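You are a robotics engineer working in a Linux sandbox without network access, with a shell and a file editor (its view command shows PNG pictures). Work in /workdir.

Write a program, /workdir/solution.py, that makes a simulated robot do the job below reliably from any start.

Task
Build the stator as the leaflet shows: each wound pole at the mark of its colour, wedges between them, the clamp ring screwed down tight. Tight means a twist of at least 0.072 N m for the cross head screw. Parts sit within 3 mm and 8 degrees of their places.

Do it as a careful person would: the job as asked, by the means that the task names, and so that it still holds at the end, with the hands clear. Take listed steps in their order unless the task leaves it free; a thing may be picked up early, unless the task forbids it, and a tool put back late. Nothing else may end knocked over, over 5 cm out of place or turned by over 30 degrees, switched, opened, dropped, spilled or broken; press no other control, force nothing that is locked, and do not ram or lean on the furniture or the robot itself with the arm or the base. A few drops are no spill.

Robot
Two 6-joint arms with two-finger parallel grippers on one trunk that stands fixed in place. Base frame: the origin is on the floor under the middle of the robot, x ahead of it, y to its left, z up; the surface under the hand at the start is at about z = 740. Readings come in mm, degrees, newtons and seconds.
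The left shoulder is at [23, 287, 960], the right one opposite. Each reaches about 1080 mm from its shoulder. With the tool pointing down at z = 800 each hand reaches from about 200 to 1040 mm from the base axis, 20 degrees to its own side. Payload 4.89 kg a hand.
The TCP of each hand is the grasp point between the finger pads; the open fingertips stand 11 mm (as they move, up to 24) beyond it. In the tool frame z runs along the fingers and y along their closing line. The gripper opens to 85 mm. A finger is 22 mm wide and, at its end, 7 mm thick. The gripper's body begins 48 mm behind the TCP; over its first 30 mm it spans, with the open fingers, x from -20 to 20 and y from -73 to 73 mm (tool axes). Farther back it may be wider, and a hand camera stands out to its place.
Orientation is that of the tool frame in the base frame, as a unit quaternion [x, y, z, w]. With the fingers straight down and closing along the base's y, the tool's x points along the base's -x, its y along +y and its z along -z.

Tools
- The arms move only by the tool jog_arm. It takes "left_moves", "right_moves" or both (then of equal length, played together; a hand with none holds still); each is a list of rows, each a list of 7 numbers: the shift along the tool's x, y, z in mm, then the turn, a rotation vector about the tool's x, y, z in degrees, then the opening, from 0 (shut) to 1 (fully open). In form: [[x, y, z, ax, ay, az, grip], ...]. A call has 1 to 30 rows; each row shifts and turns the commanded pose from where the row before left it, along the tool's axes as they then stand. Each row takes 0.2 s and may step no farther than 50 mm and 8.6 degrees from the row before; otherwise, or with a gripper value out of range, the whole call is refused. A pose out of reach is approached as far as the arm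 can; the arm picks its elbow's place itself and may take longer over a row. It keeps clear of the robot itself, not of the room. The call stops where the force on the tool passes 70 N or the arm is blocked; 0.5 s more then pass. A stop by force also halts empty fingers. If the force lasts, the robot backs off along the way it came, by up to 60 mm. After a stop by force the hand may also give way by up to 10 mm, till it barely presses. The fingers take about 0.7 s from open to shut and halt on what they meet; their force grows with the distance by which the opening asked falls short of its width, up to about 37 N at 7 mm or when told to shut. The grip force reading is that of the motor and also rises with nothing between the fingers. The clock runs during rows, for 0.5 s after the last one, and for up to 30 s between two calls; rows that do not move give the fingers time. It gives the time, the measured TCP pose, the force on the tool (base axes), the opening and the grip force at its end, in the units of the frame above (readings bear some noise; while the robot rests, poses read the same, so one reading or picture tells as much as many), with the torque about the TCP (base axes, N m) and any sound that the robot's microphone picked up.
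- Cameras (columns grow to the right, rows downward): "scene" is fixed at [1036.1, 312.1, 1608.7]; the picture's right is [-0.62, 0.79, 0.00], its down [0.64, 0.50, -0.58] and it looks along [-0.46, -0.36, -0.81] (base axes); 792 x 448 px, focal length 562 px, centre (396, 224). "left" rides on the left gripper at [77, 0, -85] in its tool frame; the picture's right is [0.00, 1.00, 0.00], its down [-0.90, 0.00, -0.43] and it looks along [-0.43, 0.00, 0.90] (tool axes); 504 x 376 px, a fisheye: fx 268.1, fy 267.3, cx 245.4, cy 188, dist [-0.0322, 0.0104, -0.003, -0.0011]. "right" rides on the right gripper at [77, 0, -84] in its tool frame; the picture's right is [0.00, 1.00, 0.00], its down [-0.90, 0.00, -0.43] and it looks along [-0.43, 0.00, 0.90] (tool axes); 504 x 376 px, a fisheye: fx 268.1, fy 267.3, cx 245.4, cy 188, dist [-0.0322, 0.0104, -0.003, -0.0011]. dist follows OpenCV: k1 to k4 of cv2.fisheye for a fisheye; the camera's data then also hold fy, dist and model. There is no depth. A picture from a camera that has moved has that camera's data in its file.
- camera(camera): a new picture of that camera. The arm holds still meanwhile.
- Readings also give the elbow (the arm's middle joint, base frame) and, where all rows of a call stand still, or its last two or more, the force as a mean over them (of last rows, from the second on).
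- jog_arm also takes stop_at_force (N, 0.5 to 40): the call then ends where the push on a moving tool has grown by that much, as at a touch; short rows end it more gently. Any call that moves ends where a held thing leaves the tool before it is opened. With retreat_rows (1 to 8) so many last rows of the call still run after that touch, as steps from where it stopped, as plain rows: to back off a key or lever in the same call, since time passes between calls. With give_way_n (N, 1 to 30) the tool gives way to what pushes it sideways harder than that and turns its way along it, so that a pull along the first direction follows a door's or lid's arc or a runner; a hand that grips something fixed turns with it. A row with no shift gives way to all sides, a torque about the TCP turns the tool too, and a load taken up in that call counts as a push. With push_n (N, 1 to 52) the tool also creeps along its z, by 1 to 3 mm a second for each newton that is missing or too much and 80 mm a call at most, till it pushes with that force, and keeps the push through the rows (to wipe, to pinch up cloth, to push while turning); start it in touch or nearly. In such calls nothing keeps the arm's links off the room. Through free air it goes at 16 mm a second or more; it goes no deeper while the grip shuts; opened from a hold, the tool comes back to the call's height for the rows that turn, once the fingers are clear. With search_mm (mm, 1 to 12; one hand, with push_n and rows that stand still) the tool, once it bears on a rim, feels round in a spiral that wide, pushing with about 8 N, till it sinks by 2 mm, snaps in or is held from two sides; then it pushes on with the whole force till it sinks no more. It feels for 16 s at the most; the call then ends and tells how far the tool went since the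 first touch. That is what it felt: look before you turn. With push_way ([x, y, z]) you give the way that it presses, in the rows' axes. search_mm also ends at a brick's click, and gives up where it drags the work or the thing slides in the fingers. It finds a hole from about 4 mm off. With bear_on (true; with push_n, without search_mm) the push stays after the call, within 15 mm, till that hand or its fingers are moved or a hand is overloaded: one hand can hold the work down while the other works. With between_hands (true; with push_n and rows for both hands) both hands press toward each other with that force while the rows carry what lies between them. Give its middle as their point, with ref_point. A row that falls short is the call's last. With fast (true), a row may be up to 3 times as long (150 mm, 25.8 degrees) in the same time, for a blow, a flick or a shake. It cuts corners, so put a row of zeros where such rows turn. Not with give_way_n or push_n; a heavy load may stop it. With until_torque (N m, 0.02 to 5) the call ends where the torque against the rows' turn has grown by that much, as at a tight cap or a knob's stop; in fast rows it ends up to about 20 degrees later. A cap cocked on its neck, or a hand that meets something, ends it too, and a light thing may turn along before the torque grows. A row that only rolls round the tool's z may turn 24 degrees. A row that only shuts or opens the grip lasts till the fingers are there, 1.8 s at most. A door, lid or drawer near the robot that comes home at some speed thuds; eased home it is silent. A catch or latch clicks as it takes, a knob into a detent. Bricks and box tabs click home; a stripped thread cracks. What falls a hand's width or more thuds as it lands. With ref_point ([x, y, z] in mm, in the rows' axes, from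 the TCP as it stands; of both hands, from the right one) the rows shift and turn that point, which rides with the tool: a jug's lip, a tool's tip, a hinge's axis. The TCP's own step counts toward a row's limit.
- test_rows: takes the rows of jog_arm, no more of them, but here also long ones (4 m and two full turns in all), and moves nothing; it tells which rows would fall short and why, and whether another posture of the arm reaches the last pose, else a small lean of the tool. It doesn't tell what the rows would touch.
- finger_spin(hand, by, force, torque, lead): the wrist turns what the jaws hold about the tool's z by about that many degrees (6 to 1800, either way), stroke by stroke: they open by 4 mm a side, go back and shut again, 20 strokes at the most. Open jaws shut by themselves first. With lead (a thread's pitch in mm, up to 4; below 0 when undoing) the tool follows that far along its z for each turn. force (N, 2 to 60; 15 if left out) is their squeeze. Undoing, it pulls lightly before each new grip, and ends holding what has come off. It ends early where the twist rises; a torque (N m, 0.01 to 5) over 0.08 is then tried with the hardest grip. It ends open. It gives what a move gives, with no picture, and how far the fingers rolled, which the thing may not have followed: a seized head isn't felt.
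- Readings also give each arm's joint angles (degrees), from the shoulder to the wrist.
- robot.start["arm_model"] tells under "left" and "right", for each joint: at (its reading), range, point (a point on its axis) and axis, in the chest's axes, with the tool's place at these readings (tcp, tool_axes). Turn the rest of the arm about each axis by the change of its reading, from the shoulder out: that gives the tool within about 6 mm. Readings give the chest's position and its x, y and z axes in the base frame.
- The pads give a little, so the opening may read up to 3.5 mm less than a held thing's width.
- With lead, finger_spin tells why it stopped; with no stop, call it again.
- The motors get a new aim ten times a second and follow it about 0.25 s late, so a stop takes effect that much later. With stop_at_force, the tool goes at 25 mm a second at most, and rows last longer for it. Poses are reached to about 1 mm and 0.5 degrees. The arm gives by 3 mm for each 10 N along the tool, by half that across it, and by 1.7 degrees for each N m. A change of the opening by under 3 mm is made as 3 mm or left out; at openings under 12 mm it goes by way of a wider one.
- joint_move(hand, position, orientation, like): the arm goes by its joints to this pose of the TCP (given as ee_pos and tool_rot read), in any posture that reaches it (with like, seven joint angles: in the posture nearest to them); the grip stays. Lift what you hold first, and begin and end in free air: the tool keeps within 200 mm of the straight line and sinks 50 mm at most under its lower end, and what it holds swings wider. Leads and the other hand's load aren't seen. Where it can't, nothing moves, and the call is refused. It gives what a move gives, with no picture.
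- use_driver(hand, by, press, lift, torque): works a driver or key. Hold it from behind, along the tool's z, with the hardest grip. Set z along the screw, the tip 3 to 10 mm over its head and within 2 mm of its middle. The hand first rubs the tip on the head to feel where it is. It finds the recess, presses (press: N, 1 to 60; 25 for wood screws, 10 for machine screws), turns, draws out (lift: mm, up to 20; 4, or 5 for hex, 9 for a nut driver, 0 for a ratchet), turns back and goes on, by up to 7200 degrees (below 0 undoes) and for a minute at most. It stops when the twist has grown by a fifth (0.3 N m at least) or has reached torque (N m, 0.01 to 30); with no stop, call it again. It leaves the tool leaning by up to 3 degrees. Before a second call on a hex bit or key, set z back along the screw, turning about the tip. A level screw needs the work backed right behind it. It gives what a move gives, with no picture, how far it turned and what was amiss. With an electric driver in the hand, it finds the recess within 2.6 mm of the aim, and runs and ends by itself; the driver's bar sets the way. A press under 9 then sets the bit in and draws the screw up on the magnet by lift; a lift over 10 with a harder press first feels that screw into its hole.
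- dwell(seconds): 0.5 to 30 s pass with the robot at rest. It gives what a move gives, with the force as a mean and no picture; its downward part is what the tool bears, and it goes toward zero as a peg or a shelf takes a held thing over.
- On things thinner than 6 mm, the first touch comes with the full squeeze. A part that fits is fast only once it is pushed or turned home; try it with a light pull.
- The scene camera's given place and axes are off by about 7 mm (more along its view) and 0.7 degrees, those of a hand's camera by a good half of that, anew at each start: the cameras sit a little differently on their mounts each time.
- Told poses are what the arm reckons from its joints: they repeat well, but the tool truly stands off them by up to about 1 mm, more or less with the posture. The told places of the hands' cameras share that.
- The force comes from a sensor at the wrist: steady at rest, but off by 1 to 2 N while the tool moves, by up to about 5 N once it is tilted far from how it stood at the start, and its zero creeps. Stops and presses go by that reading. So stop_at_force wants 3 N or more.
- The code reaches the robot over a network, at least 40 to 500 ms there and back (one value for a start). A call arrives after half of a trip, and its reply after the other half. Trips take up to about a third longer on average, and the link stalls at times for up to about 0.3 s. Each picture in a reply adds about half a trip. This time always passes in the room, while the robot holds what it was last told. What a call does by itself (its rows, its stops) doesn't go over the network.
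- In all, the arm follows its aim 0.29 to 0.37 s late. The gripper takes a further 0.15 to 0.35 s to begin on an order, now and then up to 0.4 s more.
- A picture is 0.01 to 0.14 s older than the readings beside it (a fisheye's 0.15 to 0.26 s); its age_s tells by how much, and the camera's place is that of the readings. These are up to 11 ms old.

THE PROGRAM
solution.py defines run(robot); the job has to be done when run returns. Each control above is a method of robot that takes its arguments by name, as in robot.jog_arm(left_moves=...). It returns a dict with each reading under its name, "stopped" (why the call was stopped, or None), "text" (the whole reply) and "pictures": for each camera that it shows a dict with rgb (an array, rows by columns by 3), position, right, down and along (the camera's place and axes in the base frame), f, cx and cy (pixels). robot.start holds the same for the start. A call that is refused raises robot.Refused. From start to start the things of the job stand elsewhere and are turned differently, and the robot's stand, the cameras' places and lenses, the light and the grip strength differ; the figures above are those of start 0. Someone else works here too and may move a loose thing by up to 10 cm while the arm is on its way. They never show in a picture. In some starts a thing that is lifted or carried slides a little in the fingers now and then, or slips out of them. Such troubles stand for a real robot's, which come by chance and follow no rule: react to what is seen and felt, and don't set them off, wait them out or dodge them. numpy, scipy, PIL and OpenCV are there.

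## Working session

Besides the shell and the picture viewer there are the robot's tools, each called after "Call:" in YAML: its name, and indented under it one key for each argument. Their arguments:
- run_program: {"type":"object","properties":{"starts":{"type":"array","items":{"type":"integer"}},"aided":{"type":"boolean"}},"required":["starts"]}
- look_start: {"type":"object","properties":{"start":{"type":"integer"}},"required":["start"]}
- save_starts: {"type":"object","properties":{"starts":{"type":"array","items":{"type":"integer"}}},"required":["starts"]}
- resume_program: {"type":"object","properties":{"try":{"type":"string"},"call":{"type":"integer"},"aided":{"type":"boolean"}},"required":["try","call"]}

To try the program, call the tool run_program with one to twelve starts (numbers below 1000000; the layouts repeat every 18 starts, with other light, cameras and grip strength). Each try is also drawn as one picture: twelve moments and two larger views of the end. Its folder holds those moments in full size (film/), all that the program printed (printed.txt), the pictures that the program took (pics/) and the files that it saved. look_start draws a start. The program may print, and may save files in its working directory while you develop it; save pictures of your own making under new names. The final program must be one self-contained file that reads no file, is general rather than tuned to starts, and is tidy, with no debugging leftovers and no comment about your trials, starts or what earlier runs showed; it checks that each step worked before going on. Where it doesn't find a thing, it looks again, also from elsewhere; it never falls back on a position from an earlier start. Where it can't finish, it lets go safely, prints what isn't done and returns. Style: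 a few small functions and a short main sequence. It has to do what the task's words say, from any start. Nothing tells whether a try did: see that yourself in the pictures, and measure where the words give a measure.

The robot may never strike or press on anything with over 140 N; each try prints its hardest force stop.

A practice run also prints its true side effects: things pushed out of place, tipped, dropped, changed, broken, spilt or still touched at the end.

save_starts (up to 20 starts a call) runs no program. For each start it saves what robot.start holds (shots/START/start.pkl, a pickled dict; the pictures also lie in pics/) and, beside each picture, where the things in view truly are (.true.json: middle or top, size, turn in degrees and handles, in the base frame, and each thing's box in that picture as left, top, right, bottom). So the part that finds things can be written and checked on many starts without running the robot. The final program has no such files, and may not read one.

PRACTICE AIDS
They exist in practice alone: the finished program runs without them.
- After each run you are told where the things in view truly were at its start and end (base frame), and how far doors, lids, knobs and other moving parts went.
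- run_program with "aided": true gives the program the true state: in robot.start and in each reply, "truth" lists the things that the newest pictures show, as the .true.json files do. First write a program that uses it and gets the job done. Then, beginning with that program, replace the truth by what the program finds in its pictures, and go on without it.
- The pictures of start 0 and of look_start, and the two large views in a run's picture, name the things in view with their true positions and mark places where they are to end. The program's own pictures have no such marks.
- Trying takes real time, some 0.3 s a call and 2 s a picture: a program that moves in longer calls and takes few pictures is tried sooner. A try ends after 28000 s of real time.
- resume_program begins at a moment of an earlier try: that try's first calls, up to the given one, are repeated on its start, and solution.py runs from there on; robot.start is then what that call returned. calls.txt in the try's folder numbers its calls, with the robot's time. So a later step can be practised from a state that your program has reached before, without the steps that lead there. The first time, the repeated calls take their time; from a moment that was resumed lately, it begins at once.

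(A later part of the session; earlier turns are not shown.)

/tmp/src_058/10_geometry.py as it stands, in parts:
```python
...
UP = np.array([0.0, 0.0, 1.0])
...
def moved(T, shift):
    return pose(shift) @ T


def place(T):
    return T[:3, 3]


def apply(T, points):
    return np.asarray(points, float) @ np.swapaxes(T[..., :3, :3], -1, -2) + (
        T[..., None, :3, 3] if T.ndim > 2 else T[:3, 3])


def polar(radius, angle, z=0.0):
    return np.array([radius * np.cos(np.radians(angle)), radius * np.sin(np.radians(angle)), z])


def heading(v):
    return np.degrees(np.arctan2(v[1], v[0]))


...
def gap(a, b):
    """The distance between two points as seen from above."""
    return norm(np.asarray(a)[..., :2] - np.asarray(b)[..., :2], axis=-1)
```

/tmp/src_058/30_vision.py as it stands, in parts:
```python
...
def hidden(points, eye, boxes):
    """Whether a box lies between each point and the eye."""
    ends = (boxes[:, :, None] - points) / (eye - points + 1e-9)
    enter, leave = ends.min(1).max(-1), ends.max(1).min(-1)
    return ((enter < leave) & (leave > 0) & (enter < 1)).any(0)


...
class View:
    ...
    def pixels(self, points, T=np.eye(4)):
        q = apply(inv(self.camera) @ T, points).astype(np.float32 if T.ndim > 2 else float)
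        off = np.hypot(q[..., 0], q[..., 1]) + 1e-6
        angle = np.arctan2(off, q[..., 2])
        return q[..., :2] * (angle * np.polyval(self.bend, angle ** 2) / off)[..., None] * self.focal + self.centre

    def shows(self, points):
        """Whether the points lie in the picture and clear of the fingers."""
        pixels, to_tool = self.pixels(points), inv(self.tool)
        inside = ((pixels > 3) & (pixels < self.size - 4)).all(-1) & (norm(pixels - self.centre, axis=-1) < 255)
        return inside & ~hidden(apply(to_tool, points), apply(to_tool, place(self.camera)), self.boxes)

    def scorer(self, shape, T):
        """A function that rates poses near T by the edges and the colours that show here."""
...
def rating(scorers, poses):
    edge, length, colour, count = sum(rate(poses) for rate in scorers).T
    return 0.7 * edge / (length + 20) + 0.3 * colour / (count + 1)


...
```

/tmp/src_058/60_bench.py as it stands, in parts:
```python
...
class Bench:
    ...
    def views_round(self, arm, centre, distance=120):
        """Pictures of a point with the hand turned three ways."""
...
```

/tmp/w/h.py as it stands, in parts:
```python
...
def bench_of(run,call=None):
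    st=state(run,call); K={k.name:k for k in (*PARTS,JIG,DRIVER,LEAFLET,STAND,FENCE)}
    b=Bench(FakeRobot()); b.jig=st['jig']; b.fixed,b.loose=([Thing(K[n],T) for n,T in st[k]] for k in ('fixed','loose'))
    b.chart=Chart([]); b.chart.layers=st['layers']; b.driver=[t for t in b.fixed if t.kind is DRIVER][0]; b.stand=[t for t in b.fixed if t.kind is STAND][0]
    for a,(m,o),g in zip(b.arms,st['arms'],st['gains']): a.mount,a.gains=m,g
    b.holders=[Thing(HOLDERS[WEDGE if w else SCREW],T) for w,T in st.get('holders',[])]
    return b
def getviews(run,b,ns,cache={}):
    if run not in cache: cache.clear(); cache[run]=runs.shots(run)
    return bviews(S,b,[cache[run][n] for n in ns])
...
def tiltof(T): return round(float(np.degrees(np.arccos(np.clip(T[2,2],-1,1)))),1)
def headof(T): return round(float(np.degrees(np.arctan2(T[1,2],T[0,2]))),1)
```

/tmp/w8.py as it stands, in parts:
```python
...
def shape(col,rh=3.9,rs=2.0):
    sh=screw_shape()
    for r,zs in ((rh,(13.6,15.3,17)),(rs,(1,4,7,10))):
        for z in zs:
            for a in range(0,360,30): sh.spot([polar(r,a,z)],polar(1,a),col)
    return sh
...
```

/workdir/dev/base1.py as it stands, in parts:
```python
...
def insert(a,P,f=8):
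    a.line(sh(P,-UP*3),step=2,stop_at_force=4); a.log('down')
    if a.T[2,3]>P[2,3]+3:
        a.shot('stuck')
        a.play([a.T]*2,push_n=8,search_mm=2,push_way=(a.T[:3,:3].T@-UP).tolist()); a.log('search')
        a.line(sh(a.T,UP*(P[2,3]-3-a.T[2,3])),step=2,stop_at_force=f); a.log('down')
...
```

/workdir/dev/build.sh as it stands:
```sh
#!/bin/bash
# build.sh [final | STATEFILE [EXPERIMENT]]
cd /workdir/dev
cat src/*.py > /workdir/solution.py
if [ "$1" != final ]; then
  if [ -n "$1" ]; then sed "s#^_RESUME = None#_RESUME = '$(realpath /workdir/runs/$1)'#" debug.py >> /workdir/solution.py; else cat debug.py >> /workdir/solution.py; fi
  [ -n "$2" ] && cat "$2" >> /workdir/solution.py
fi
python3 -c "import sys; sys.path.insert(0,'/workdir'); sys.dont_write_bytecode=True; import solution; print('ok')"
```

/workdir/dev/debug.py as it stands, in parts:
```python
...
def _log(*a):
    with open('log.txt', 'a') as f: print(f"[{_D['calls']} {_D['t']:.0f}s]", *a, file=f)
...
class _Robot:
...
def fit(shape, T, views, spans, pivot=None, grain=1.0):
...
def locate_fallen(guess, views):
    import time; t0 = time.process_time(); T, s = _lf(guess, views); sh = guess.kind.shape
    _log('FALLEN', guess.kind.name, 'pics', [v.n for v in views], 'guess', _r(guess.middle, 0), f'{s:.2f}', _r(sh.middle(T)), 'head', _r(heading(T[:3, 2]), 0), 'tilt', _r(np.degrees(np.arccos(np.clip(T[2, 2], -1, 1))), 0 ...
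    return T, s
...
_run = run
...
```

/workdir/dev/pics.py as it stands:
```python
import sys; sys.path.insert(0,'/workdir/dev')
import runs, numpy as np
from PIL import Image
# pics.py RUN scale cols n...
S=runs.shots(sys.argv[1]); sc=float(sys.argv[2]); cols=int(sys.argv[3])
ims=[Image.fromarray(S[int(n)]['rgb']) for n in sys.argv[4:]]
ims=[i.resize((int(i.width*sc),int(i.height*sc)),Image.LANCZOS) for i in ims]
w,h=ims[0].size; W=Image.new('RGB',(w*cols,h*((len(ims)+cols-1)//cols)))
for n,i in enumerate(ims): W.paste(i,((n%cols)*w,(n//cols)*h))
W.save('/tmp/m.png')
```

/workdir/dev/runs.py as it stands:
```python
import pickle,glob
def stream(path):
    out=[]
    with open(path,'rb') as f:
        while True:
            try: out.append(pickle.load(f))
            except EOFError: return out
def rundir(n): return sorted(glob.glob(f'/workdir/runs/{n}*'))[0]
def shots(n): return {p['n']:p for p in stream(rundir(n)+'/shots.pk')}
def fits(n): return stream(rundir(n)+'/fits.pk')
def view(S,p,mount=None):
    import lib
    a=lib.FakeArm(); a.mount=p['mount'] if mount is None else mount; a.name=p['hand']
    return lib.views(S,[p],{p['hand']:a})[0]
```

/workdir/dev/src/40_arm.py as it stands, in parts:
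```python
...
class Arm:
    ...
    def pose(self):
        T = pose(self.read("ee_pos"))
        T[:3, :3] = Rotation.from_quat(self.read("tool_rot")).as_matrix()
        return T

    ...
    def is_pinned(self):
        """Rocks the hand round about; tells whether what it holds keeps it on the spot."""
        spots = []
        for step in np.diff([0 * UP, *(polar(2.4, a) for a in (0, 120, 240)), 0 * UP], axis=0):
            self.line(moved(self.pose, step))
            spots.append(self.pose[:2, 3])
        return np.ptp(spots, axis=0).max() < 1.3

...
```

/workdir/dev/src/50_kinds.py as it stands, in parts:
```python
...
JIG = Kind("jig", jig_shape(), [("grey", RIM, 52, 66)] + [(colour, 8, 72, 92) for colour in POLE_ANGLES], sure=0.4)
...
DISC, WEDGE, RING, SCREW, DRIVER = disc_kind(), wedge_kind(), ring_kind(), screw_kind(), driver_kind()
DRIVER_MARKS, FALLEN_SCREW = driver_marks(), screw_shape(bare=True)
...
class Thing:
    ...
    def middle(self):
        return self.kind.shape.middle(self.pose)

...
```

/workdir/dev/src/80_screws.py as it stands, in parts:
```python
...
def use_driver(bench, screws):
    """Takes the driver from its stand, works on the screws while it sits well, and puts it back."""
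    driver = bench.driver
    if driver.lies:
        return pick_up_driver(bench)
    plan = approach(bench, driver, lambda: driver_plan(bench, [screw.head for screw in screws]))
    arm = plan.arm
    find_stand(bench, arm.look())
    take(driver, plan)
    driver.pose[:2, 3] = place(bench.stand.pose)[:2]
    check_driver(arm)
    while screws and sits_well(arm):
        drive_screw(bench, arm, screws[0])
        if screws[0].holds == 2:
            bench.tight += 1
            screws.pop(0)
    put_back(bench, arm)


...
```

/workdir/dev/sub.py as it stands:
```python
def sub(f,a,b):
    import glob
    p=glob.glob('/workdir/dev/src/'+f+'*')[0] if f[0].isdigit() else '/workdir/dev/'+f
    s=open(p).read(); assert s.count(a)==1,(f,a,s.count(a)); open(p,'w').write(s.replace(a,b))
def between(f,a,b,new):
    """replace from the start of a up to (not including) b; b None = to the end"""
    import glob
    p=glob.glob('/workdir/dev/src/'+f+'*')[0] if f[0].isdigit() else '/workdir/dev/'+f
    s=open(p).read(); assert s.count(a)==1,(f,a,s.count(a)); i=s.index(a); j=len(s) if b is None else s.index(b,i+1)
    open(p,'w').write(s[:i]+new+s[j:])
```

```bash
cd /workdir; grep -E '\] (X|PIN|FAIL)' runs/060_start10015/log.txt | sed 's/\.0\([],]\)/\1/g' | cut -c1-170; awk -F'[][ ]' '$2>=1655 && $2<=1692' runs/058_start10015/log.txt | cut -c1-200 | grep -vE 'travel/jog|sightings'
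```

```text
[417 721s] X offset [0, 0, 0] before ([659, -191, 812], [803, 821], 2, 150.0) ([0.9, 0.6, 0.6], [659.8, -191.3, 841.2], 8.7)
[418 723s] X   down 4.0 ([659, -192, 798], [789, 807], 2, 150.0) ([0.6, 0.7, 0.8], [659.7, -192, 827], 8.7)
[422 727s] PIN False [3.1, 3.1, 0.2] 827.4
[422 727s] X   after ([659, -192, 798], [789, 807], 0, 149.0) ([0.5, 0, 0.5], [658.8, -191.8, 827.4], 8.7)
[426 730s] X offset [0, 0, 0] before ([660, -191, 812], [803, 821], 0, 149.0) ([0.5, 0.4, 0.8], [659.4, -190.7, 841], 8.7)
[427 732s] X   down 3.0 ([659, -191, 797], [788, 806], 0, 149.0) ([0.3, -0.1, 0.9], [659.2, -190.6, 826], 8.7)
[431 736s] PIN False [3.2, 3, 0.6] 825.6
[431 736s] X   after ([659, -191, 797], [788, 806], 0, 149.0) ([0.4, 0.2, 0.4], [658.5, -190.8, 825.6], 8.7)
[434 739s] X offset [1, 0, 0] before ([660, -191, 812], [803, 821], 0, 149.0) ([0.9, 0.4, 0.7], [660.2, -191.2, 841.1], 8.7)
[435 742s] X   down -0.0 ([660, -191, 794], [785, 803], 0, 149.0) ([0.8, 0.1, 0.6], [660.2, -191, 823], 8.7)
[439 745s] PIN True [0.3, 0.2, 0] 823.0
[439 745s] X   after ([660, -191, 794], [785, 803], 0, 147.0) ([0.9, 0.6, 0.8], [660.2, -191, 823], 8.7)
[442 748s] X offset [0.8, -1.3, 0] before ([660, -192, 812], [803, 821], 0, 147.0) ([0.6, 0.3, 0.4], [660.2, -191.9, 841.2], 8.7)
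[443 750s] X   down 0.5 ([660, -191, 794], [785, 803], 0, 147.0) ([0.7, 0.5, 1.1], [660.3, -191.1, 823.5], 8.7)
[447 754s] PIN True [0.3, 0.3, 0] 823.5
[447 754s] X   after ([660, -191, 794], [785, 803], 0, 147.0) ([1.9, 2.8, 0.7], [660.1, -191.3, 823.5], 8.7)
[450 757s] X offset [-1.5, 0, 0] before ([657, -190, 811], [802, 820], 0, 147.0) ([0.6, 0.1, 0.8], [657.3, -190.3, 841.4], 8.7)
[451 759s] X   down 10.8 ([657, -191, 803], [794, 812], 0, 147.0) ([0.3, -0.2, 1.3], [656.8, -191.3, 833.8], 8.7)
[454 761s] X offset [0.8, 1.3, 0] before ([659, -189, 810], [801, 820], 0, 147.0) ([0.5, -0.1, 0.8], [659.4, -189.4, 840.9], 8.7)
[455 763s] X   down 10.5 ([659, -189, 803], [794, 812], 0, 147.0) ([0.7, 0, 1.5], [659.6, -189.3, 833.5], 8.7)
[459 766s] X offset [-0.8, 1, 0] before ([658, -189, 811], [801, 820], 0, 147.0) ([0.6, 0.1, 0.7], [657.8, -189.7, 840.9], 8.7)
[460 768s] X   down 10.5 ([657, -189, 803], [794, 812], 0, 147.0) ([0.6, 0.6, 1.6], [657.3, -189.4, 833.5], 8.7)
[463 770s] X offset [1.5, -1.3, 0] before ([660, -191, 811], [802, 820], 0, 148.0) ([0.6, 0.3, 0.8], [660.5, -191.3, 841.5], 8.7)
[464 773s] X   down 1.5 ([660, -191, 794], [785, 803], 0, 148.0) ([0.4, -0.1, 1.6], [660.3, -191.1, 824.5], 8.7)
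[468 778s] FAILURE the screw slipped out of the fingers
[487 803s] X offset [0, 0, 0] before ([595, -81, 811], [802, 821], 2, 150.0) ([0.6, 0.4, 0.5], [594.4, -81.1, 841.2], 8.7)
[488 805s] X   down 9.3 ([595, -81, 803], [794, 812], 2, 150.0) ([0.4, 0.3, 1.2], [594.4, -81.1, 832.7], 8.7)
[491 807s] X offset [0, 0, 0] before ([593, -77, 812], [803, 821], 2, 150.0) ([1, 0.2, 1], [592.6, -77.2, 841.5], 8.7)
[492 810s] X   down 2.9 ([593, -77, 797], [787, 806], 2, 150.0) ([0.4, -0.1, 0.8], [593, -77.5, 826.3], 8.7)
[496 813s] PIN False [2.7, 2.2, 0.8] 826.0
[496 813s] X   after ([593, -77, 796], [787, 805], 2, 150.0) ([0.7, -0.2, 1.3], [592.5, -77.6, 826], 8.7)
[502 819s] X offset [1, 0, 0] before ([593, -76, 811], [802, 820], 2, 150.0) ([0.8, 0.4, 0.6], [592.7, -76.4, 840.5], 8.7)
[503 822s] X   down 0.5 ([594, -77, 794], [785, 803], 0, 150.0) ([1, 0.1, 1.5], [593.8, -76.3, 823.9], 8.7)
[507 825s] PIN True [0.2, 0.2, 0] 823.9
[507 825s] X   after ([594, -77, 794], [785, 803], 0, 150.0) ([3.1, -0.2, 0.2], [593.8, -76.3, 823.9], 8.7)
[511 829s] X offset [0.8, -1.3, 0] before ([593, -78, 811], [802, 820], 0, 149.0) ([0.5, 0.3, 1.1], [592.7, -76.9, 841.4], 8.7)
[512 831s] X   down 1.3 ([594, -77, 794], [785, 803], 0, 149.0) ([1.7, 2.7, 0.8], [593.7, -76.1, 824.7], 8.7)
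[515 835s] FAILURE the screw slipped out of the fingers
[532 859s] X offset [0, 0, 0] before ([660, -191, 794], [785, 803], 0, 147.0) ([0.3, 0.1, 0.8], [724.7, -80, 841], 8.7)
[533 861s] X   down 9.1 ([660, -191, 794], [785, 803], 0, 147.0) ([0.9, 0.2, 1.9], [724.9, -79.8, 832.7], 8.7)
[536 864s] X offset [0, 0, 0] before ([660, -191, 794], [785, 803], 0, 147.0) ([0.3, 0.1, 0.7], [723.4, -77.8, 841.7], 8.7)
[537 866s] X   down 3.2 ([660, -191, 794], [785, 803], 0, 147.0) ([0.3, -0.1, 0.3], [724, -77.6, 826.8], 8.7)
[541 870s] PIN False [2.6, 1.8, 0.2] 826.7
[541 870s] X   after ([660, -191, 794], [785, 803], 0, 147.0) ([1.5, 0.4, 0.6], [723.1, -77.7, 826.7], 8.7)
[544 872s] X offset [1, 0, 0] before ([660, -191, 794], [785, 803], 0, 147.0) ([0.4, -0.2, 0.2], [724.3, -76.9, 842.1], 8.7)
[545 875s] X   down -0.2 ([660, -191, 794], [785, 803], 0, 147.0) ([1.1, 0.5, 1], [725.7, -76.5, 823.4], 8.7)
[549 879s] PIN True [0.3, 0.2, 0] 823.4
[549 879s] X   after ([660, -191, 794], [785, 803], 0, 147.0) ([4.7, 2.9, 0], [725.6, -76.6, 823.4], 8.7)
[551 882s] FAILURE the screw slipped out of the fingers
[783 1339s] X offset [0, 0, 0] before ([660, -191, 794], [785, 803], 0, 147.0) ([2.2, 1.2, 1.9], [946.6, -174, 995.2], 31.9)
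[784 1341s] X   down 44.6 ([660, -191, 794], [785, 803], 0, 147.0) ([2.1, 1.3, 1.8], [946.7, -173.7, 981.2], 31.9)
[788 1346s] X offset [0, 0, 0] before ([660, -191, 794], [785, 803], 0, 147.0) ([2.1, 1.3, 1.6], [946.4, -174.4, 995], 31.9)
[789 1349s] X   down 43.3 ([660, -191, 794], [785, 803], 0, 147.0) ([2.2, 1.4, 1.5], [946.6, -174.6, 979.9], 31.9)
[793 1354s] X offset [1, 0, 0] before ([660, -191, 794], [785, 803], 0, 147.0) ([2.5, 0.8, 2], [947.5, -173.8, 994.9], 31.9)
[794 1357s] X   down 37.8 ([660, -191, 794], [785, 803], 0, 147.0) ([2.2, 1.1, 1.7], [948.1, -174.3, 974], 31.9)
[797 1361s] X offset [0.8, -1.3, 0] before ([660, -191, 794], [785, 803], 0, 147.0) ([2.2, 1.3, 1.9], [947.2, -175.6, 995.3], 31.9)
[798 1364s] X   down 37.9 ([660, -191, 794], [785, 803], 0, 147.0) ([1.9, 1.4, 1.6], [947.8, -175.4, 974.2], 31.9)
[801 1368s] X offset [-1.5, 0, 0] before ([660, -191, 794], [785, 803], 0, 147.0) ([2.3, 1.1, 1.5], [944.5, -174.2, 995.2], 31.9)
[802 1371s] X   down 38.3 ([660, -191, 794], [785, 803], 0, 147.0) ([1.8, 1.1, 1.9], [945.2, -174.5, 974.6], 31.9)
[805 1375s] X offset [0.8, 1.3, 0] before ([660, -191, 794], [785, 803], 0, 147.0) ([2.2, 1.2, 1.6], [947.3, -173, 995.3], 31.9)
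[806 1378s] X   down 37.3 ([660, -191, 794], [785, 803], 0, 147.0) ([2, 0.9, 1.8], [948.2, -173.3, 974], 31.9)
[809 1382s] X offset [-0.8, 1, 0] before ([660, -191, 794], [785, 803], 0, 147.0) ([2.2, 0.7, 1.8], [945.6, -173.4, 996], 31.9)
[810 1385s] X   down 38.6 ([660, -191, 794], [785, 803], 0, 147.0) ([2, 1, 1.6], [946.4, -173.8, 974.9], 31.9)
[814 1390s] X offset [1.5, -1.3, 0] before ([660, -191, 794], [785, 803], 0, 147.0) ([2.2, 1.4, 1.2], [947.8, -176, 995.4], 31.9)
[815 1392s] X   down 37.6 ([660, -191, 794], [785, 803], 0, 147.0) ([2, 1.8, 1.9], [948.4, -176, 973.9], 31.9)
[820 1399s] X dropped [[660, -191, 794], [594, -77, 792]]
[1655 2805s]   mv lower/jog r 18 {'stop_at_force': 3} [661.7, -197.5, 963.6] F [0.8, 2.2, 2.5] Mz 0.13 w 31.9  
[1656 2806s]   mv swing_back/jog r 2  [661.8, -197.1, 994.8] F [-0.1, 1.8, 2.2] Mz 0.09 w 31.9  
[1657 2807s]   mv swing_back/jog r 1  [661.7, -196.9, 990.4] F [-0.7, 1.7, 2.3] Mz 0.05 w 31.9  
[1658 2807s] FIT see_held/see_held driver pic [205] 0.59->0.63 d [0.1, 0.3, -0.1, 0.0, 0.1, 0.0] at [658.1, -193.1, 814.8] 106 
[1658 2807s] FIT see_held/see_held driver pic [205] 0.62->0.63 d [0.1, 0.0, -0.1, -0.0, 0.1, -0.0] at [658.1, -193.1, 814.8] 106 
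[1658 2807s] TIP [121.1, 0.4, 127.2] axis [-0.4, 2.4] pad [-1.2, -1.2, 171.3]
[1658 2807s] FAILURE a screw does not get tight
[1661 2814s] FIT see_held/see_held driver pic [206] 0.40->0.56 d [-2.1, -1.2, 0.4, 0.3, 1.8, 0.0] at [937.6, -176.7, 773.3] -2 
[1661 2814s] FIT see_held/see_held driver pic [206] 0.42->0.60 d [-1.5, -0.0, 0.2, -0.0, 2.8, -0.0] at [935.1, -177.1, 773.4] -2 
[1661 2814s] TIP [127.4, -0.2, 119.8] axis [-0.4, 5.3] pad [-0.3, 0.3, 170.8]
[1662 2816s]   mv set_in/jog r 1  [943.1, -174.2, 938.4] F [-0.4, 0.2, 4.1] Mz -0.1 w 31.9  
[1663 2819s]   mv lower/jog r 12 {'stop_at_force': 4} [943.9, -174.6, 915.1] F [-1.0, 0.2, 4.7] Mz -0.06 w 31.9  
[1664 2821s]   mv fingers/jog r 1  [945.1, -174.1, 914.9] F [1.6, 1.3, 3.4] Mz -0.09 w 60.0  
[1665 2822s]   mv release/jog r 2  [945.0, -173.8, 939.3] F [1.4, 1.1, 3.0] Mz -0.08 w 60.4  
[1666 2823s]   mv release/jog r 1  [926.1, -176.1, 955.4] F [2.1, 1.6, 3.1] Mz -0.12 w 60.0  
[1675 2838s]   mv fingers/jog r 1  [350.4, -402.0, 1150.5] F [0.4, 0.2, 1.5] Mz 0.01 w 0.0  
[1682 2850s] FIT locate/fits_lying driver pic [207] 0.09->0.41 d [28.1, -101.1, 0.0, 0.0, 0.0, 53.4] at [951.6, -301.1, 756.2] 53 
[1685 2859s] FALLEN driver pics [213] guess [1013.0, -219.0, 756.0] 0.12 [1030.1, -205.1, 756.2] head 29.0 tilt 90.0  1s
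[1686 2862s]   mv fingers/jog r 1  [965.2, -254.4, 919.6] F [0.4, 0.4, 2.2] Mz 0.01 w 60.4  
[1690 2869s] FIT use_driver/approach driver pic [214] 0.08->0.30 d [15.8, 6.8, 0.0, 0.0, 0.0, 0.0] at [963.6, -167.6, 742.5] -3 
[1690 2869s] FAILURE the driver is not where it was
```

```bash
cd /workdir; awk -F'[][ ]' '($2>=464 && $2<=470)||($2>=512&&$2<=516)||($2>=549&&$2<=552)' runs/060_start10015/log.txt | cut -c1-230 | grep -v '\] X'; echo;  awk -F'[][ ]' '($2>=1489 && $2<=1530)||($2>=1569&&$2<=1612)||($2>=1658&&$2<=1661)' runs/058_start10015/log.txt | grep -E 'set_in|approach|lower|lift|FAIL|find_stand|take/|release' | cut -c1-160; grep -E '^\[(1659|1660) ' runs/058_start10015/log.txt | cut -c1-200
```

```text
[464 773s]   mv lower/jog r 11 {'stop_at_force': 4} [660.3, -191.1, 824.5] F [0.4, -0.1, 1.6] Mz 0.03 w 8.7 stopped in row 11 (right hand): the force on the tool changed by as much as was asked; the commanded pose now  
[465 774s]   mv is_pinned/jog r 1  [660.6, -191.1, 824.6] F [-8.3, -0.8, 2.7] Mz 0.03 w 8.7  
[466 775s]   mv is_pinned/jog r 1  [660.3, -191.0, 824.7] F [1.6, -2.6, 0.5] Mz 0.01 w 8.7  
[467 776s] SLID screw is_pinned/jog tool [-1.1, -1.8, 3.2] base [1.0, 1.8, -3.2] tilt 2 -> 0 at [660.0, -191.0, 794.0] w 0.0
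[467 776s]   mv is_pinned/jog r 1  [659.3, -192.5, 826.4] F [-1.6, 1.6, 6.8] Mz 0.01 w 0.0  
[468 778s]   mv jog/jog r 5  [659.4, -192.7, 826.4] F [-0.9, 1.2, 6.1] Mz 0.01 w 0.0  
[468 778s] FAILURE the screw slipped out of the fingers
[469 779s]   mv build_in/jog r 2  [659.3, -193.9, 849.4] F [0.3, 0.6, 0.4] Mz -0.01 w 0.0 stopped in row 2 (right hand): the held thing left the tool; the commanded pose is now the measured one 
[469 779s] NOTE feeling for a slipped screw
[470 780s]   mv press_home/jog r 1  [660.1, -191.6, 860.8] F [0.6, 0.0, 0.6] Mz 0.0 w 0.0  
[512 831s]   mv lower/jog r 11 {'stop_at_force': 4} [593.7, -76.1, 824.7] F [1.7, 2.7, 0.8] Mz 0.01 w 8.7 stopped in row 11 (right hand): the force on the tool changed by as much as was asked; the commanded pose now  
[513 832s]   mv is_pinned/jog r 1  [593.9, -76.0, 824.7] F [-1.4, 1.4, 0.8] Mz 0.01 w 8.7  
[514 833s] SLID screw is_pinned/jog tool [2.0, 0.3, 2.8] base [0.7, -1.9, -2.8] tilt 2 -> 0 at [594.0, -77.0, 794.0] w 0.0
[514 833s]   mv is_pinned/jog r 1  [592.4, -75.4, 826.5] F [1.4, -1.6, 5.5] Mz 0.01 w 0.0  
[515 835s]   mv jog/jog r 5  [592.2, -75.2, 826.5] F [1.4, -1.1, 4.9] Mz 0.01 w 0.0  
[515 835s] FAILURE the screw slipped out of the fingers
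[516 836s]   mv build_in/jog r 1  [591.2, -75.0, 849.7] F [0.3, 0.3, 0.6] Mz 0.02 w 0.0 stopped in row 1 (right hand): the held thing left the tool; the commanded pose is now the measured one 
[516 836s] NOTE feeling for a slipped screw
[549 879s]   mv is_pinned/jog r 1  [725.6, -76.6, 823.4] F [4.7, 2.9, 0.0] Mz 0.04 w 8.7  
[549 879s] PIN True [0.3, 0.2, 0.0] 823.4
[550 880s]   mv set_in/jog r 4  [724.6, -77.5, 851.3] F [0.3, 0.4, 0.3] Mz 0.01 w 0.0 stopped in row 4 (right hand): the held thing left the tool; the commanded pose is now the measured one 
[551 882s]   mv jog/jog r 5  [724.7, -77.4, 851.3] F [0.5, 0.3, 0.5] Mz 0.0 w 0.0  
[551 882s] FAILURE the screw slipped out of the fingers
[552 882s]   mv build_in/jog r 1  [724.6, -77.3, 876.6] F [0.2, 0.2, 0.1] Mz 0.0 w 0.0  
[552 882s] NOTE feeling for a slipped screw

[1489 2522s] FAILURE a screw does not get tight
[1492 2529s]   mv set_in/jog r 2  [945.2, -174.9, 984.5] F [2.2, 0.9, 2.4] Mz -0.01 w 31.9  
[1493 2536s]   mv lower/jog r 30 {'stop_at_force': 4} [946.3, -174.8, 927.0] F [1.8, 1.3, 2.4] Mz -0.04 w 31.9  
[1494 2537s]   mv lower/jog r 2 {'stop_at_force': 4} [946.3, -175.1, 925.8] F [2.1, 1.2, 3.6] Mz -0.05 w 31.9 stopped in row 2 (right hand): the force on the to
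[1496 2540s]   mv release/jog r 2  [946.2, -175.0, 950.9] F [1.8, 1.2, 2.6] Mz -0.07 w 60.0  
[1497 2541s]   mv release/jog r 1  [928.8, -177.9, 968.8] F [2.2, 1.0, 2.9] Mz -0.04 w 60.0  
[1516 2578s] FIT use_driver/approach driver pic [176] 0.32->0.56 d [1.5, 2.9, 0.0, 0.0, 0.0, 0.0] at [953.0, -172.3, 746.0] 0 
[1517 2578s] FIT use_driver/find_stand driver's stand pic [177] 0.07->0.46 d [-4.6, -1.6, 0.0, 0.0, 0.0, 0.0] at [948.3, -173.9, 740.0] 0 
[1518 2580s]   mv take/jog r 2  [928.6, -176.7, 943.9] F [1.5, 1.3, 3.7] Mz -0.05 w 60.4  
[1519 2582s]   mv take/jog r 9 {'stop_at_force': 5} [944.7, -173.7, 924.4] F [1.4, 0.9, 3.2] Mz -0.01 w 60.4  
[1521 2586s]   mv lift/jog r 8  [944.9, -173.8, 1004.5] F [2.2, 0.9, 1.9] Mz -0.03 w 31.9  
[1569 2656s] FAILURE a screw does not get tight
[1572 2664s]   mv set_in/jog r 2  [944.2, -175.2, 983.2] F [1.9, 1.2, 2.8] Mz -0.05 w 31.9  
[1573 2671s]   mv lower/jog r 30 {'stop_at_force': 4} [943.0, -174.5, 924.9] F [2.1, 1.1, 4.1] Mz -0.05 w 31.9  
[1574 2672s]   mv lower/jog r 1 {'stop_at_force': 4} [942.8, -174.5, 924.9] F [1.8, 0.8, 7.0] Mz -0.02 w 31.9  
[1576 2674s]   mv release/jog r 1  [942.9, -174.6, 947.3] F [1.8, 1.6, 2.9] Mz -0.11 w 60.0  
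[1577 2675s]   mv release/jog r 1  [925.8, -178.0, 964.8] F [2.1, 1.1, 3.1] Mz -0.06 w 60.0  
[1606 2730s] FIT use_driver/approach driver pic [196] 0.52->0.52 d [0.9, 0.1, 0.0, 0.0, 0.0, 0.0] at [956.3, -172.6, 742.5] -3 
[1607 2730s] FIT use_driver/find_stand driver's stand pic [197] 0.10->0.46 d [-8.5, -1.8, 0.0, 0.0, 0.0, 0.0] at [947.8, -174.4, 740.0] 0 
[1608 2731s]   mv take/jog r 2  [931.4, -175.6, 939.3] F [1.1, 1.1, 3.1] Mz -0.05 w 60.0  
[1609 2734s]   mv take/jog r 9 {'stop_at_force': 5} [947.4, -174.1, 922.3] F [1.4, 1.1, 2.7] Mz -0.04 w 60.0  
[1658 2807s] FAILURE a screw does not get tight
[1659 2813s]   mv travel/jog r 18  [902.8, -181.4, 948.0] F [1.5, 1.3, 2.7] Mz -0.08 w 31.9  
[1660 2814s]   mv travel/jog r 1  [941.5, -176.4, 948.1] F [-1.4, 0.0, 2.3] Mz -0.05 w 31.5  
```

```bash
cd /workdir; awk -F'[][ ]' '($2>=1388 && $2<=1394)' runs/058_start10015/log.txt | cut -c1-200; echo; grep -n -E 'FAILURE' runs/058_start10010/log.txt; n=$(grep -m1 'driver slipped' runs/058_start10010/log.txt | awk -F'[][ ]' '{print $2}'); awk -F'[][ ]' -v n=$n '($2>=n-8 && $2<=n+75)' runs/058_start10010/log.txt | grep -vE 'travel/jog|fingers/jog' | cut -c1-190 | head -50
```

```text
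[1388 2361s]   mv take/jog r 2  [927.3, -179.0, 943.4] F [1.7, 1.1, 2.9] Mz -0.03 w 60.0  
[1389 2363s]   mv take/jog r 9 {'stop_at_force': 5} [944.6, -176.2, 924.6] F [1.4, 1.0, 2.9] Mz -0.04 w 60.0  
[1390 2366s]   mv fingers/jog r 1  [944.5, -176.1, 924.6] F [1.5, 1.2, 2.9] Mz -0.04 w 31.9  
[1391 2368s]   mv lift/jog r 8  [945.1, -176.5, 1004.5] F [1.8, 1.1, 1.7] Mz -0.06 w 24.7  
[1392 2373s]   mv lower/jog r 30 {'stop_at_force': 4} [945.5, -176.3, 964.4] F [1.7, 0.7, 3.4] Mz 0.0 w 24.7 stopped in row 24 (right hand): the force on the tool changed by as much as was asked; the 
[1393 2375s]   mv fingers/jog r 1  [945.5, -176.3, 964.3] F [1.5, 0.6, 2.9] Mz 0.0 w 60.0  
[1394 2376s]   mv take/jog r 3  [911.6, -182.0, 1000.2] F [1.8, 0.9, 2.7] Mz -0.03 w 60.0  
[1394 2376s] FAILURE the fingers got no hold of the driver

162:[118 271s] FAILURE the yellow pole slipped out of the fingers
273:[198 462s] FAILURE the blue pole slipped out of the fingers
1150:[846 1681s] FAILURE the driver slipped out of the fingers
1162:[863 1714s] FAILURE the driver is not where it was
1176:[881 1748s] FAILURE the driver is not where it was
[838 1666s] FIT use_driver/approach driver pic [111] 0.29->0.51 d [-2.8, -2.8, 0.0, 0.0, 0.0, -0.0] at [923.0, 195.0, 746.0] 0 
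[839 1666s] FIT use_driver/find_stand driver's stand pic [112] 0.07->0.45 d [2.6, 2.8, 0.0, 0.0, 0.0, 0.0] at [925.6, 197.8, 740.0] 0 
[840 1668s]   mv take/jog l 1  [898.1, 199.7, 943.1] F [-1.6, 3.2, 0.9] Mz -0.29 w 60.0  
[841 1671s]   mv take/jog l 9 {'stop_at_force': 5} [914.7, 196.0, 924.6] F [-1.4, 3.1, 1.1] Mz -0.26 w 60.0  
[843 1676s]   mv lift/jog l 9  [915.5, 196.4, 1004.0] F [-1.3, 2.8, -0.4] Mz -0.26 w 29.7  
[844 1676s] FIT see_held/see_held driver pic [113] 0.25->0.51 d [1.3, -0.4, -0.3, 1.2, -0.9, -0.0] at [928.3, 198.2, 824.9] 0 
[844 1676s] FIT see_held/see_held driver pic [113] 0.36->0.57 d [-3.0, 0.0, 2.2, -0.1, -1.9, -0.0] at [926.9, 198.1, 827.4] 0 
[844 1676s] TIP [112.6, 2.9, 136.5] axis [1.0, -1.9] pad [-1.0, 0.7, 172.4]
[846 1681s]   mv jog/jog l 5  [892.3, 36.7, 1000.2] F [-1.0, 3.1, 1.3] Mz -0.2 w 0.0  
[846 1681s] FAILURE the driver slipped out of the fingers
[863 1714s] FIT use_driver/approach driver pic [120] -0.04->0.08 d [12.4, 9.9, 0.0, 0.0, 0.0, 0.0] at [938.0, 207.7, 746.0] 0 
[863 1714s] FAILURE the driver is not where it was
[878 1737s] FIT locate/fits_lying driver pic [121, 124] 0.09->0.32 d [106.6, 113.9, 0.0, -0.0, -0.0, -92.4] at [910.1, 121.9, 756.2] -92 
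[881 1748s] FIT use_driver/approach driver pic [127] -0.04->0.08 d [8.4, 10.8, 0.0, 0.0, 0.0, 0.0] at [934.1, 208.6, 746.0] 0 
[881 1748s] FAILURE the driver is not where it was
[896 1776s] FIT locate/fits_lying driver pic [128, 131] -0.01->0.36 d [116.8, 108.1, 0.0, -0.0, -0.0, -99.9] at [916.3, 140.1, 756.2] -100 
[905 1798s] FALLEN driver pics [134, 135, 136] guess [899.0, 39.0, 756.0] 0.53 [889.4, 39.3, 784.8] head -106.0 tilt 66.0  4s
[909 1808s] FIT pick_up_driver/approach driver pic [137] 0.53->0.60 d [1.3, 0.2, 0.0, -0.0, 0.0, -0.8] at [917.0, 129.3, 743.0] -109 
[910 1810s]   mv take/jog l 1  [885.8, 23.7, 831.3] F [1.5, -1.5, 0.7] Mz -0.19 w 60.0  
[911 1813s]   mv take/jog l 9 {'stop_at_force': 5} [879.3, 6.9, 812.1] F [1.6, -2.5, 0.6] Mz -0.23 w 60.0  
[913 1818s]   mv lift/jog l 9  [879.2, 5.9, 891.6] F [1.5, -2.1, -0.4] Mz -0.21 w 33.6  
[916 1822s] FIT see_held/see_held driver pic [138] 0.47->0.68 d [0.5, -1.1, -0.7, 8.5, 0.1, -0.0] at [663.2, 216.2, 786.3] 180 
[916 1822s] FIT see_held/see_held driver pic [138] 0.52->0.69 d [0.0, 0.0, 0.3, -0.0, 2.0, 0.0] at [663.2, 215.8, 782.3] -168 
[916 1822s] TIP [-140.8, -2.0, -39.0] axis [-172.6, -12.8] pad [-5.4, -2.8, 147.7]
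[917 1824s]   mv set_in/jog l 1  [657.6, 71.0, 786.9] F [0.1, 0.3, 0.0] Mz 0.0 w 33.6  
[918 1827s]   mv lower/jog l 12 {'stop_at_force': 4} [657.8, 71.6, 768.9] F [0.1, 0.3, 1.7] Mz 0.01 w 33.6 stopped in row 12 (left hand): the force on the tool changed by as much as was aske
[920 1829s]   mv release/jog l 1  [657.1, 71.9, 793.2] F [0.1, 0.0, 0.9] Mz 0.01 w 61.6  
[921 1831s]   mv release/jog l 2  [654.2, 79.9, 816.5] F [1.2, 0.6, 0.3] Mz -0.07 w 61.6  
```

```bash
cd /workdir/dev; python3 - <<'E'
from sub import *
sub('40', 'polar(2.4, a) for a in (0, 120, 240)', 'polar(1.8, a) for a in (0, 120, 240)')
sub('40', '.max() < 1.3', '.max() < 0.9')
sub('80', '''    driver.pose[:2, 3] = place(bench.stand.pose)[:2]
''', '''    driver.pose = pose(place(bench.stand.pose) + DRIVER.stands * UP, heading(driver.pose[:, 0]))
''')
E
cat > /tmp/w/exp10.py <<'E'

def install(bench, kind, seats):
    if kind is not SCREW: return
    bench.loose = []
    for a in (45, 135, 225, 315):
        spot = apply(bench.jig, polar(95, a, 8))
        arm = min(bench.arms, key=lambda arm: gap(arm.base, spot))
        _log('X views', a, [v.n for v in bench.views_round(arm, spot, 110)])
    raise SystemExit
def run(robot):
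    try: _run(_Robot(robot))
    except SystemExit: pass
E
cd /workdir; dev/build.sh 058_start10020/state450.pkl /tmp/w/exp10.py
```

```text
ok
```

Call:
resume_program:
  try: "058_start10020"
  call: 470
  aided: true

```text
start 10020: the program ran to its end; ended at 904 s after 35 calls; force stops 0; side effects: none; picture: runs/061_start10020/film.png
truly, at the start (base frame, mm): insulating disc middle [852.0, -176.0, 749.0], turned 178.0 degrees; red wound pole middle [706.0, 62.0, 768.0], turned -77.0 degrees; yellow wound pole middle [871.0, -57.0, 768.0], turned -102.0 degrees; blue wound pole middle [816.0, -76.0, 768.0], turned -84.0 degrees; red wound pole middle [758.0, 17.0, 768.0], turned -94.0 degrees; yellow wound pole middle [866.0, 16.0, 768.0], turned -64.0 degrees; blue wound pole middle [964.0, -121.0, 768.0], turned -88.0 degrees; slot wedge middle [500.0, 6.0, 771.0], turned -90.0 degrees; slot wedge middle [450.0, 6.0, 771.0], turned -90.0 degrees; slot wedge middle [400.0, 6.0, 771.0], turned -90.0 degrees; slot wedge middle [500.0, -44.0, 771.0], turned -90.0 degrees; slot wedge middle [450.0, -44.0, 771.0], turned -90.0 degrees; slot wedge middle [400.0, -44.0, 771.0], turned -90.0 degrees; clamp ring middle [436.0, -205.0, 745.0], turned -109.0 degrees; cross head screw middle [506.0, 75.0, 753.0], turned -180.0 degrees; cross head screw middle [470.0, 75.0, 753.0], turned -180.0 degrees
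truly, at the end (base frame, mm): insulating disc middle [660.0, -115.0, 757.0], turned 177.0 degrees; red wound pole middle [617.0, -115.0, 778.0], turned -180.0 degrees; yellow wound pole middle [681.0, -78.0, 778.0], turned 60.0 degrees; blue wound pole middle [681.0, -151.0, 778.0], turned -60.0 degrees; red wound pole middle [702.0, -115.0, 778.0], turned 1.0 degrees; yellow wound pole middle [639.0, -152.0, 778.0], turned -120.0 degrees; blue wound pole middle [639.0, -78.0, 778.0], turned 120.0 degrees; slot wedge middle [660.0, -159.0, 777.0], turned -89.0 degrees; slot wedge middle [660.0, -71.0, 777.0], turned 90.0 degrees; slot wedge middle [621.0, -93.0, 777.0], turned 150.0 degrees; slot wedge middle [621.0, -137.0, 777.0], turned -150.0 degrees; slot wedge middle [698.0, -137.0, 777.0], turned -30.0 degrees; slot wedge middle [698.0, -92.0, 777.0], turned 30.0 degrees; clamp ring middle [668.0, -111.0, 793.0], turned -60.0 degrees; cross head screw middle [594.0, -77.0, 794.0], turned 150.0 degrees; cross head screw middle [660.0, -191.0, 794.0], turned 151.0 degrees
```

```bash
cd /workdir; grep -E '\] (X|FAIL)' runs/061_start10020/log.txt; python3 dev/pics.py 061_start10020 0.63 4 $(grep 'X views' runs/061_start10020/log.txt | grep -o '\[[0-9, ]*\]$' | tr -d '[],' | tr '\n' ' ')
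```

```text
[458 852s] X views 45 [60, 61, 62]
[467 870s] X views 135 [63, 64, 65]
[476 887s] X views 225 [66, 67, 68]
[485 904s] X views 315 [69, 70, 71]
```

View /tmp/m.png

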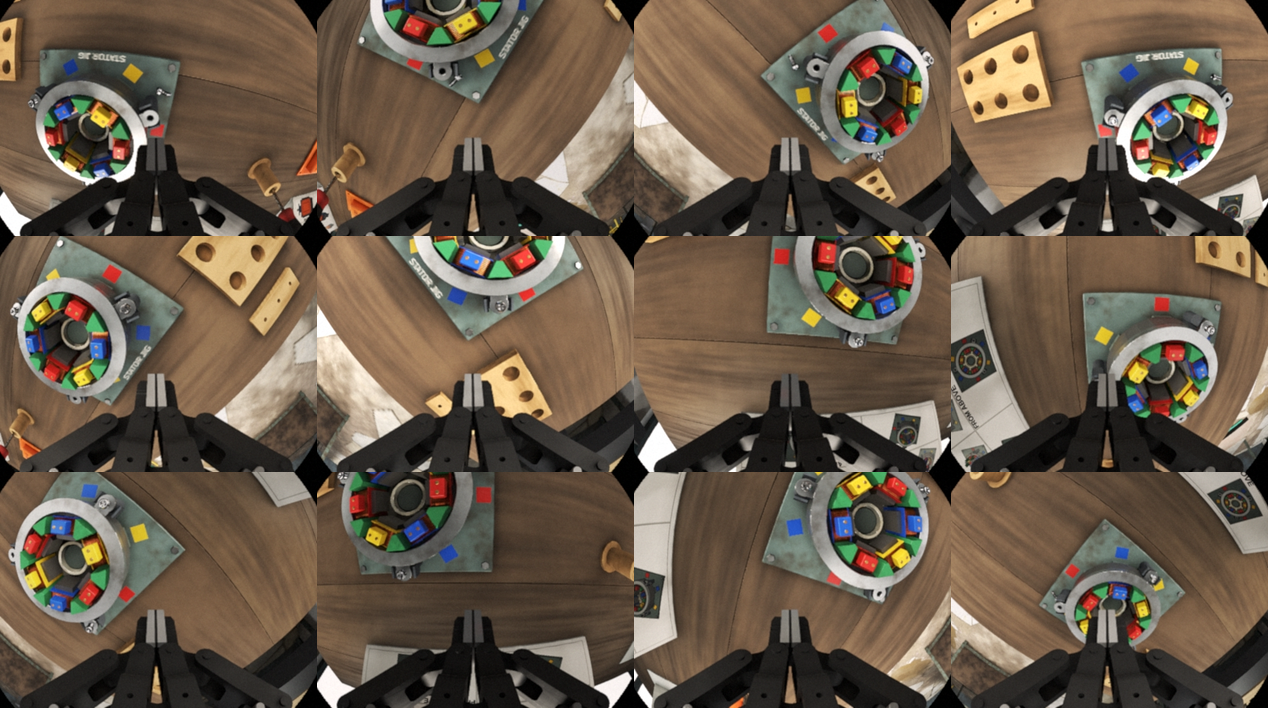

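```bash
cd /workdir; dev/build.sh >/dev/null; cat > /tmp/w/pl.py <<'E'
import sys; sys.path.insert(0,'/tmp/w')
from h import *
b=bench_of('058_start10020',470)
for a,ns in ((45,[60,61,62]),(135,[63,64,65]),(225,[66,67,68]),(315,[69,70,71])):
    views=getviews('061_start10020',b,ns)
    for da in (-22,22):
        t0=time.time()
        spot=apply(b.jig,polar(90,a+da,8))
        T,s=fit(FALLEN_SCREW,moved(SCREW.rests[0],spot),views,(33,33,0,0,0,180))
        m=FALLEN_SCREW.middle(T)
        T2,s2=locate_fallen(Thing(SCREW,T),views)
        print(a+da,round(s,2),np.round(apply(inv(b.jig),m)),headof(T),'->',round(s2,2),np.round(apply(inv(b.jig),FALLEN_SCREW.middle(T2))),tiltof(T2),round(time.time()-t0,1))
E
OMP_NUM_THREADS=1 python3 /tmp/w/pl.py
```

```text
23 0.44 [79. 51. 12.] 161.1 -> 0.46 [84. 52.  4.] 80.0 2.3
67 0.47 [22. 84. 12.] -5.5 -> 0.48 [21. 83.  6.] 80.0 2.2
113 0.46 [-1. 85. 12.] -5.5 -> 0.48 [ 2. 85.  4.] 80.0 2.2
157 0.42 [-63.  24.  12.] 140.6 -> 0.43 [-63.  37.  14.] 0.0 2.2
203 0.38 [-87. -55.  12.] -74.7 -> 0.4 [-89. -55.   4.] 80.0 2.1
247 0.42 [-40. -57.  12.] 147.6 -> 0.41 [-37. -57.   4.] 80.0 2.1
293 0.42 [  6. -75.  12.] -87.0 -> 0.43 [  3. -82.  13.] 0.0 2.5
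337 0.43 [ 53. -26.  12.] 145.5 -> 0.41 [ 54. -23.   4.] 80.0 2.1
```

```bash
cd /workdir; cat > /tmp/w/pl2.py <<'E'
import sys; sys.path.insert(0,'/tmp/w')
from h import *
import cv2
def hsv(v,P):
    img=cv2.GaussianBlur((v.rgb*v.arm.gains).astype(np.float32),(0,0),0.6); H=cv2.cvtColor(img+1,cv2.COLOR_RGB2HSV)
    P=P[v.shows(P)]
    if not len(P): return None
    c,r=np.round(v.pixels(P)).astype(int).T; x=H[r,c]
    return [np.round(np.percentile(x[:,k],[10,50,90]),d).tolist() for k,d in ((0,0),(1,2),(2,0))]
b=bench_of('058_start10020',470)
views=getviews('061_start10020',b,[60,61,62])
T,s=fit(FALLEN_SCREW,moved(SCREW.rests[0],apply(b.jig,(79,51,8))),views,(10,10,0,0,0,180))
pl=np.array([(x,y,8) for x in range(60,78,2) for y in range(62,78,2)],float)
for v in views:
    print('screw',hsv(v,apply(T,np.array([(0,0,z) for z in range(2,18)],float)))); print('plate',hsv(v,apply(b.jig,pl)))
for run in ['058_start10009','058_start10010','058_start10012','058_start10015','058_start10024','058_start10025','056_start9000','056_start9009','056_start9011','056_start9015','056_start8105']:
    b=bench_of(run,40)
    for v in getviews(run,b,[7,10]):
        P=np.vstack([pl*(sx,sy,1) for sx in (1,-1) for sy in (1,-1)])
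        eye=apply(inv(b.jig),place(v.camera)); P=P[~hidden(P,eye,JIG.shape.boxes)]
        print(run,hsv(v,apply(b.jig,P)))
E
OMP_NUM_THREADS=1 python3 /tmp/w/pl2.py
```

```text
screw [[144.0, 254.0, 305.0], [0.01, 0.03, 0.03], [62.0, 131.0, 157.0]]
plate [[159.0, 166.0, 171.0], [0.11, 0.13, 0.13], [82.0, 93.0, 109.0]]
screw [[223.0, 241.0, 255.0], [0.03, 0.03, 0.04], [105.0, 119.0, 195.0]]
plate [[161.0, 167.0, 173.0], [0.11, 0.13, 0.14], [81.0, 94.0, 117.0]]
screw [[120.0, 255.0, 329.0], [0.01, 0.03, 0.05], [77.0, 98.0, 186.0]]
plate [[158.0, 164.0, 167.0], [0.11, 0.12, 0.14], [97.0, 114.0, 128.0]]
058_start10009 [[129.0, 156.0, 164.0], [0.08, 0.11, 0.13], [95.0, 111.0, 121.0]]
058_start10009 [[140.0, 159.0, 170.0], [0.08, 0.11, 0.14], [76.0, 86.0, 94.0]]
058_start10010 [[21.0, 146.0, 165.0], [0.06, 0.08, 0.11], [59.0, 78.0, 92.0]]
058_start10010 [[78.0, 132.0, 146.0], [0.07, 0.09, 0.1], [61.0, 79.0, 93.0]]
058_start10012 [[27.0, 129.0, 152.0], [0.06, 0.08, 0.1], [61.0, 70.0, 87.0]]
058_start10012 [[119.0, 152.0, 166.0], [0.06, 0.11, 0.13], [68.0, 79.0, 93.0]]
058_start10015 [[107.0, 135.0, 144.0], [0.07, 0.09, 0.11], [118.0, 145.0, 175.0]]
058_start10015 [[138.0, 159.0, 171.0], [0.08, 0.1, 0.13], [94.0, 121.0, 156.0]]
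058_start10024 [[129.0, 157.0, 168.0], [0.08, 0.11, 0.13], [78.0, 100.0, 113.0]]
058_start10024 [[118.0, 145.0, 155.0], [0.08, 0.1, 0.12], [82.0, 95.0, 104.0]]
058_start10025 [[102.0, 128.0, 141.0], [0.08, 0.1, 0.11], [77.0, 88.0, 98.0]]
058_start10025 [[100.0, 127.0, 139.0], [0.08, 0.1, 0.11], [78.0, 88.0, 96.0]]
056_start9000 [[148.0, 162.0, 167.0], [0.11, 0.13, 0.15], [72.0, 86.0, 98.0]]
056_start9000 [[143.0, 159.0, 170.0], [0.09, 0.13, 0.16], [80.0, 93.0, 103.0]]
056_start9009 [[87.0, 157.0, 184.0], [0.05, 0.07, 0.1], [68.0, 113.0, 138.0]]
056_start9009 [[71.0, 137.0, 151.0], [0.06, 0.08, 0.1], [103.0, 130.0, 152.0]]
056_start9011 [[44.0, 127.0, 142.0], [0.06, 0.08, 0.1], [87.0, 107.0, 125.0]]
056_start9011 [[29.0, 129.0, 149.0], [0.05, 0.07, 0.1], [59.0, 69.0, 85.0]]
056_start9015 [[75.0, 119.0, 142.0], [0.05, 0.07, 0.09], [106.0, 144.0, 166.0]]
056_start9015 [[154.0, 169.0, 182.0], [0.06, 0.1, 0.13], [87.0, 122.0, 149.0]]
056_start8105 [[91.0, 122.0, 137.0], [0.08, 0.09, 0.11], [83.0, 97.0, 107.0]]
056_start8105 [[85.0, 115.0, 136.0], [0.06, 0.08, 0.09], [85.0, 100.0, 110.0]]
```

```bash
cd /workdir; cat > /tmp/w/pl.py <<'E'
import sys; sys.path.insert(0,'/tmp/w')
from h import *
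b=bench_of('058_start10020',470)
first=getviews('058_start10020',b,range(6,12))
for a,ns in ((45,[60,61,62]),(135,[63,64,65]),(225,[66,67,68]),(315,[69,70,71])):
    views=getviews('061_start10020',b,ns); t0=time.time(); out=[]
    for x,y in product(range(10,92,18),repeat=2):
        if np.hypot(x,y)<72: continue
        spot=apply(b.jig@pose(yaw=a-45),(x,y,8))
        T,s=fit(FALLEN_SCREW,moved(SCREW.rests[0],spot),views,(9,9,0,0,0,180))
        m=FALLEN_SCREW.middle(T)
        old=[fit(FALLEN_SCREW,T,[v],(1.5,1.5,0,0,0,0))[1] for v in first]
        allv=fit(FALLEN_SCREW,T,first,(1.5,1.5,0,0,0,0))[1]
        each=[rating([v.scorer(FALLEN_SCREW,T)],T[None])[0] for v in views]
        out.append((round(s-allv,2),round(s,2),round(allv,2),round(s-max(old),2),np.round(each,2).tolist(),np.round(apply(inv(b.jig),m)).tolist()))
    for o in sorted(out)[::-1][:4]: print(a,*o)
    print(round(time.time()-t0,1))
E
OMP_NUM_THREADS=1 python3 /tmp/w/pl.py
```

```text
45 0.11 0.46 0.35 0.05 [0.43, 0.42, 0.42] [80.0, 53.0, 12.0]
45 0.1 0.42 0.32 0.03 [0.39, 0.49, 0.31] [70.0, 48.0, 12.0]
45 0.09 0.42 0.33 0.06 [0.42, 0.43, 0.34] [82.0, 54.0, 12.0]
45 0.09 0.41 0.32 0.05 [0.35, 0.42, 0.37] [69.0, 56.0, 12.0]
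1.8
135 0.09 0.38 0.29 -0.04 [0.34, 0.39, 0.34] [-37.0, 56.0, 12.0]
135 0.05 0.38 0.33 -0.01 [0.33, 0.37, 0.39] [-77.0, 40.0, 12.0]
135 0.04 0.38 0.34 -0.07 [0.3, 0.36, 0.43] [-56.0, 46.0, 12.0]
135 0.03 0.39 0.36 -0.12 [0.34, 0.3, 0.48] [-78.0, 24.0, 12.0]
1.7
225 0.12 0.42 0.31 -0.0 [0.37, 0.39, 0.42] [-40.0, -57.0, 12.0]
225 0.07 0.39 0.32 -0.04 [0.38, 0.38, 0.35] [-12.0, -82.0, 12.0]
225 0.06 0.39 0.32 -0.03 [0.38, 0.37, 0.35] [-19.0, -73.0, 12.0]
225 0.06 0.38 0.33 0.02 [0.37, 0.36, 0.35] [-82.0, -15.0, 12.0]
1.7
315 0.1 0.42 0.32 0.05 [0.29, 0.48, 0.4] [6.0, -75.0, 12.0]
315 0.1 0.36 0.26 -0.0 [0.35, 0.33, 0.36] [37.0, -57.0, 12.0]
315 0.06 0.38 0.33 0.0 [0.42, 0.3, 0.38] [83.0, -26.0, 12.0]
315 0.06 0.38 0.32 0.04 [0.33, 0.39, 0.35] [65.0, -39.0, 12.0]
1.7
```

```bash
cd /workdir; rm -rf /tmp/src_062; cp -r dev/src /tmp/src_062; dev/build.sh; df -h /workdir | tail -1
```

```text
ok
/dev/vda        252G   25G   57G  31% /
```

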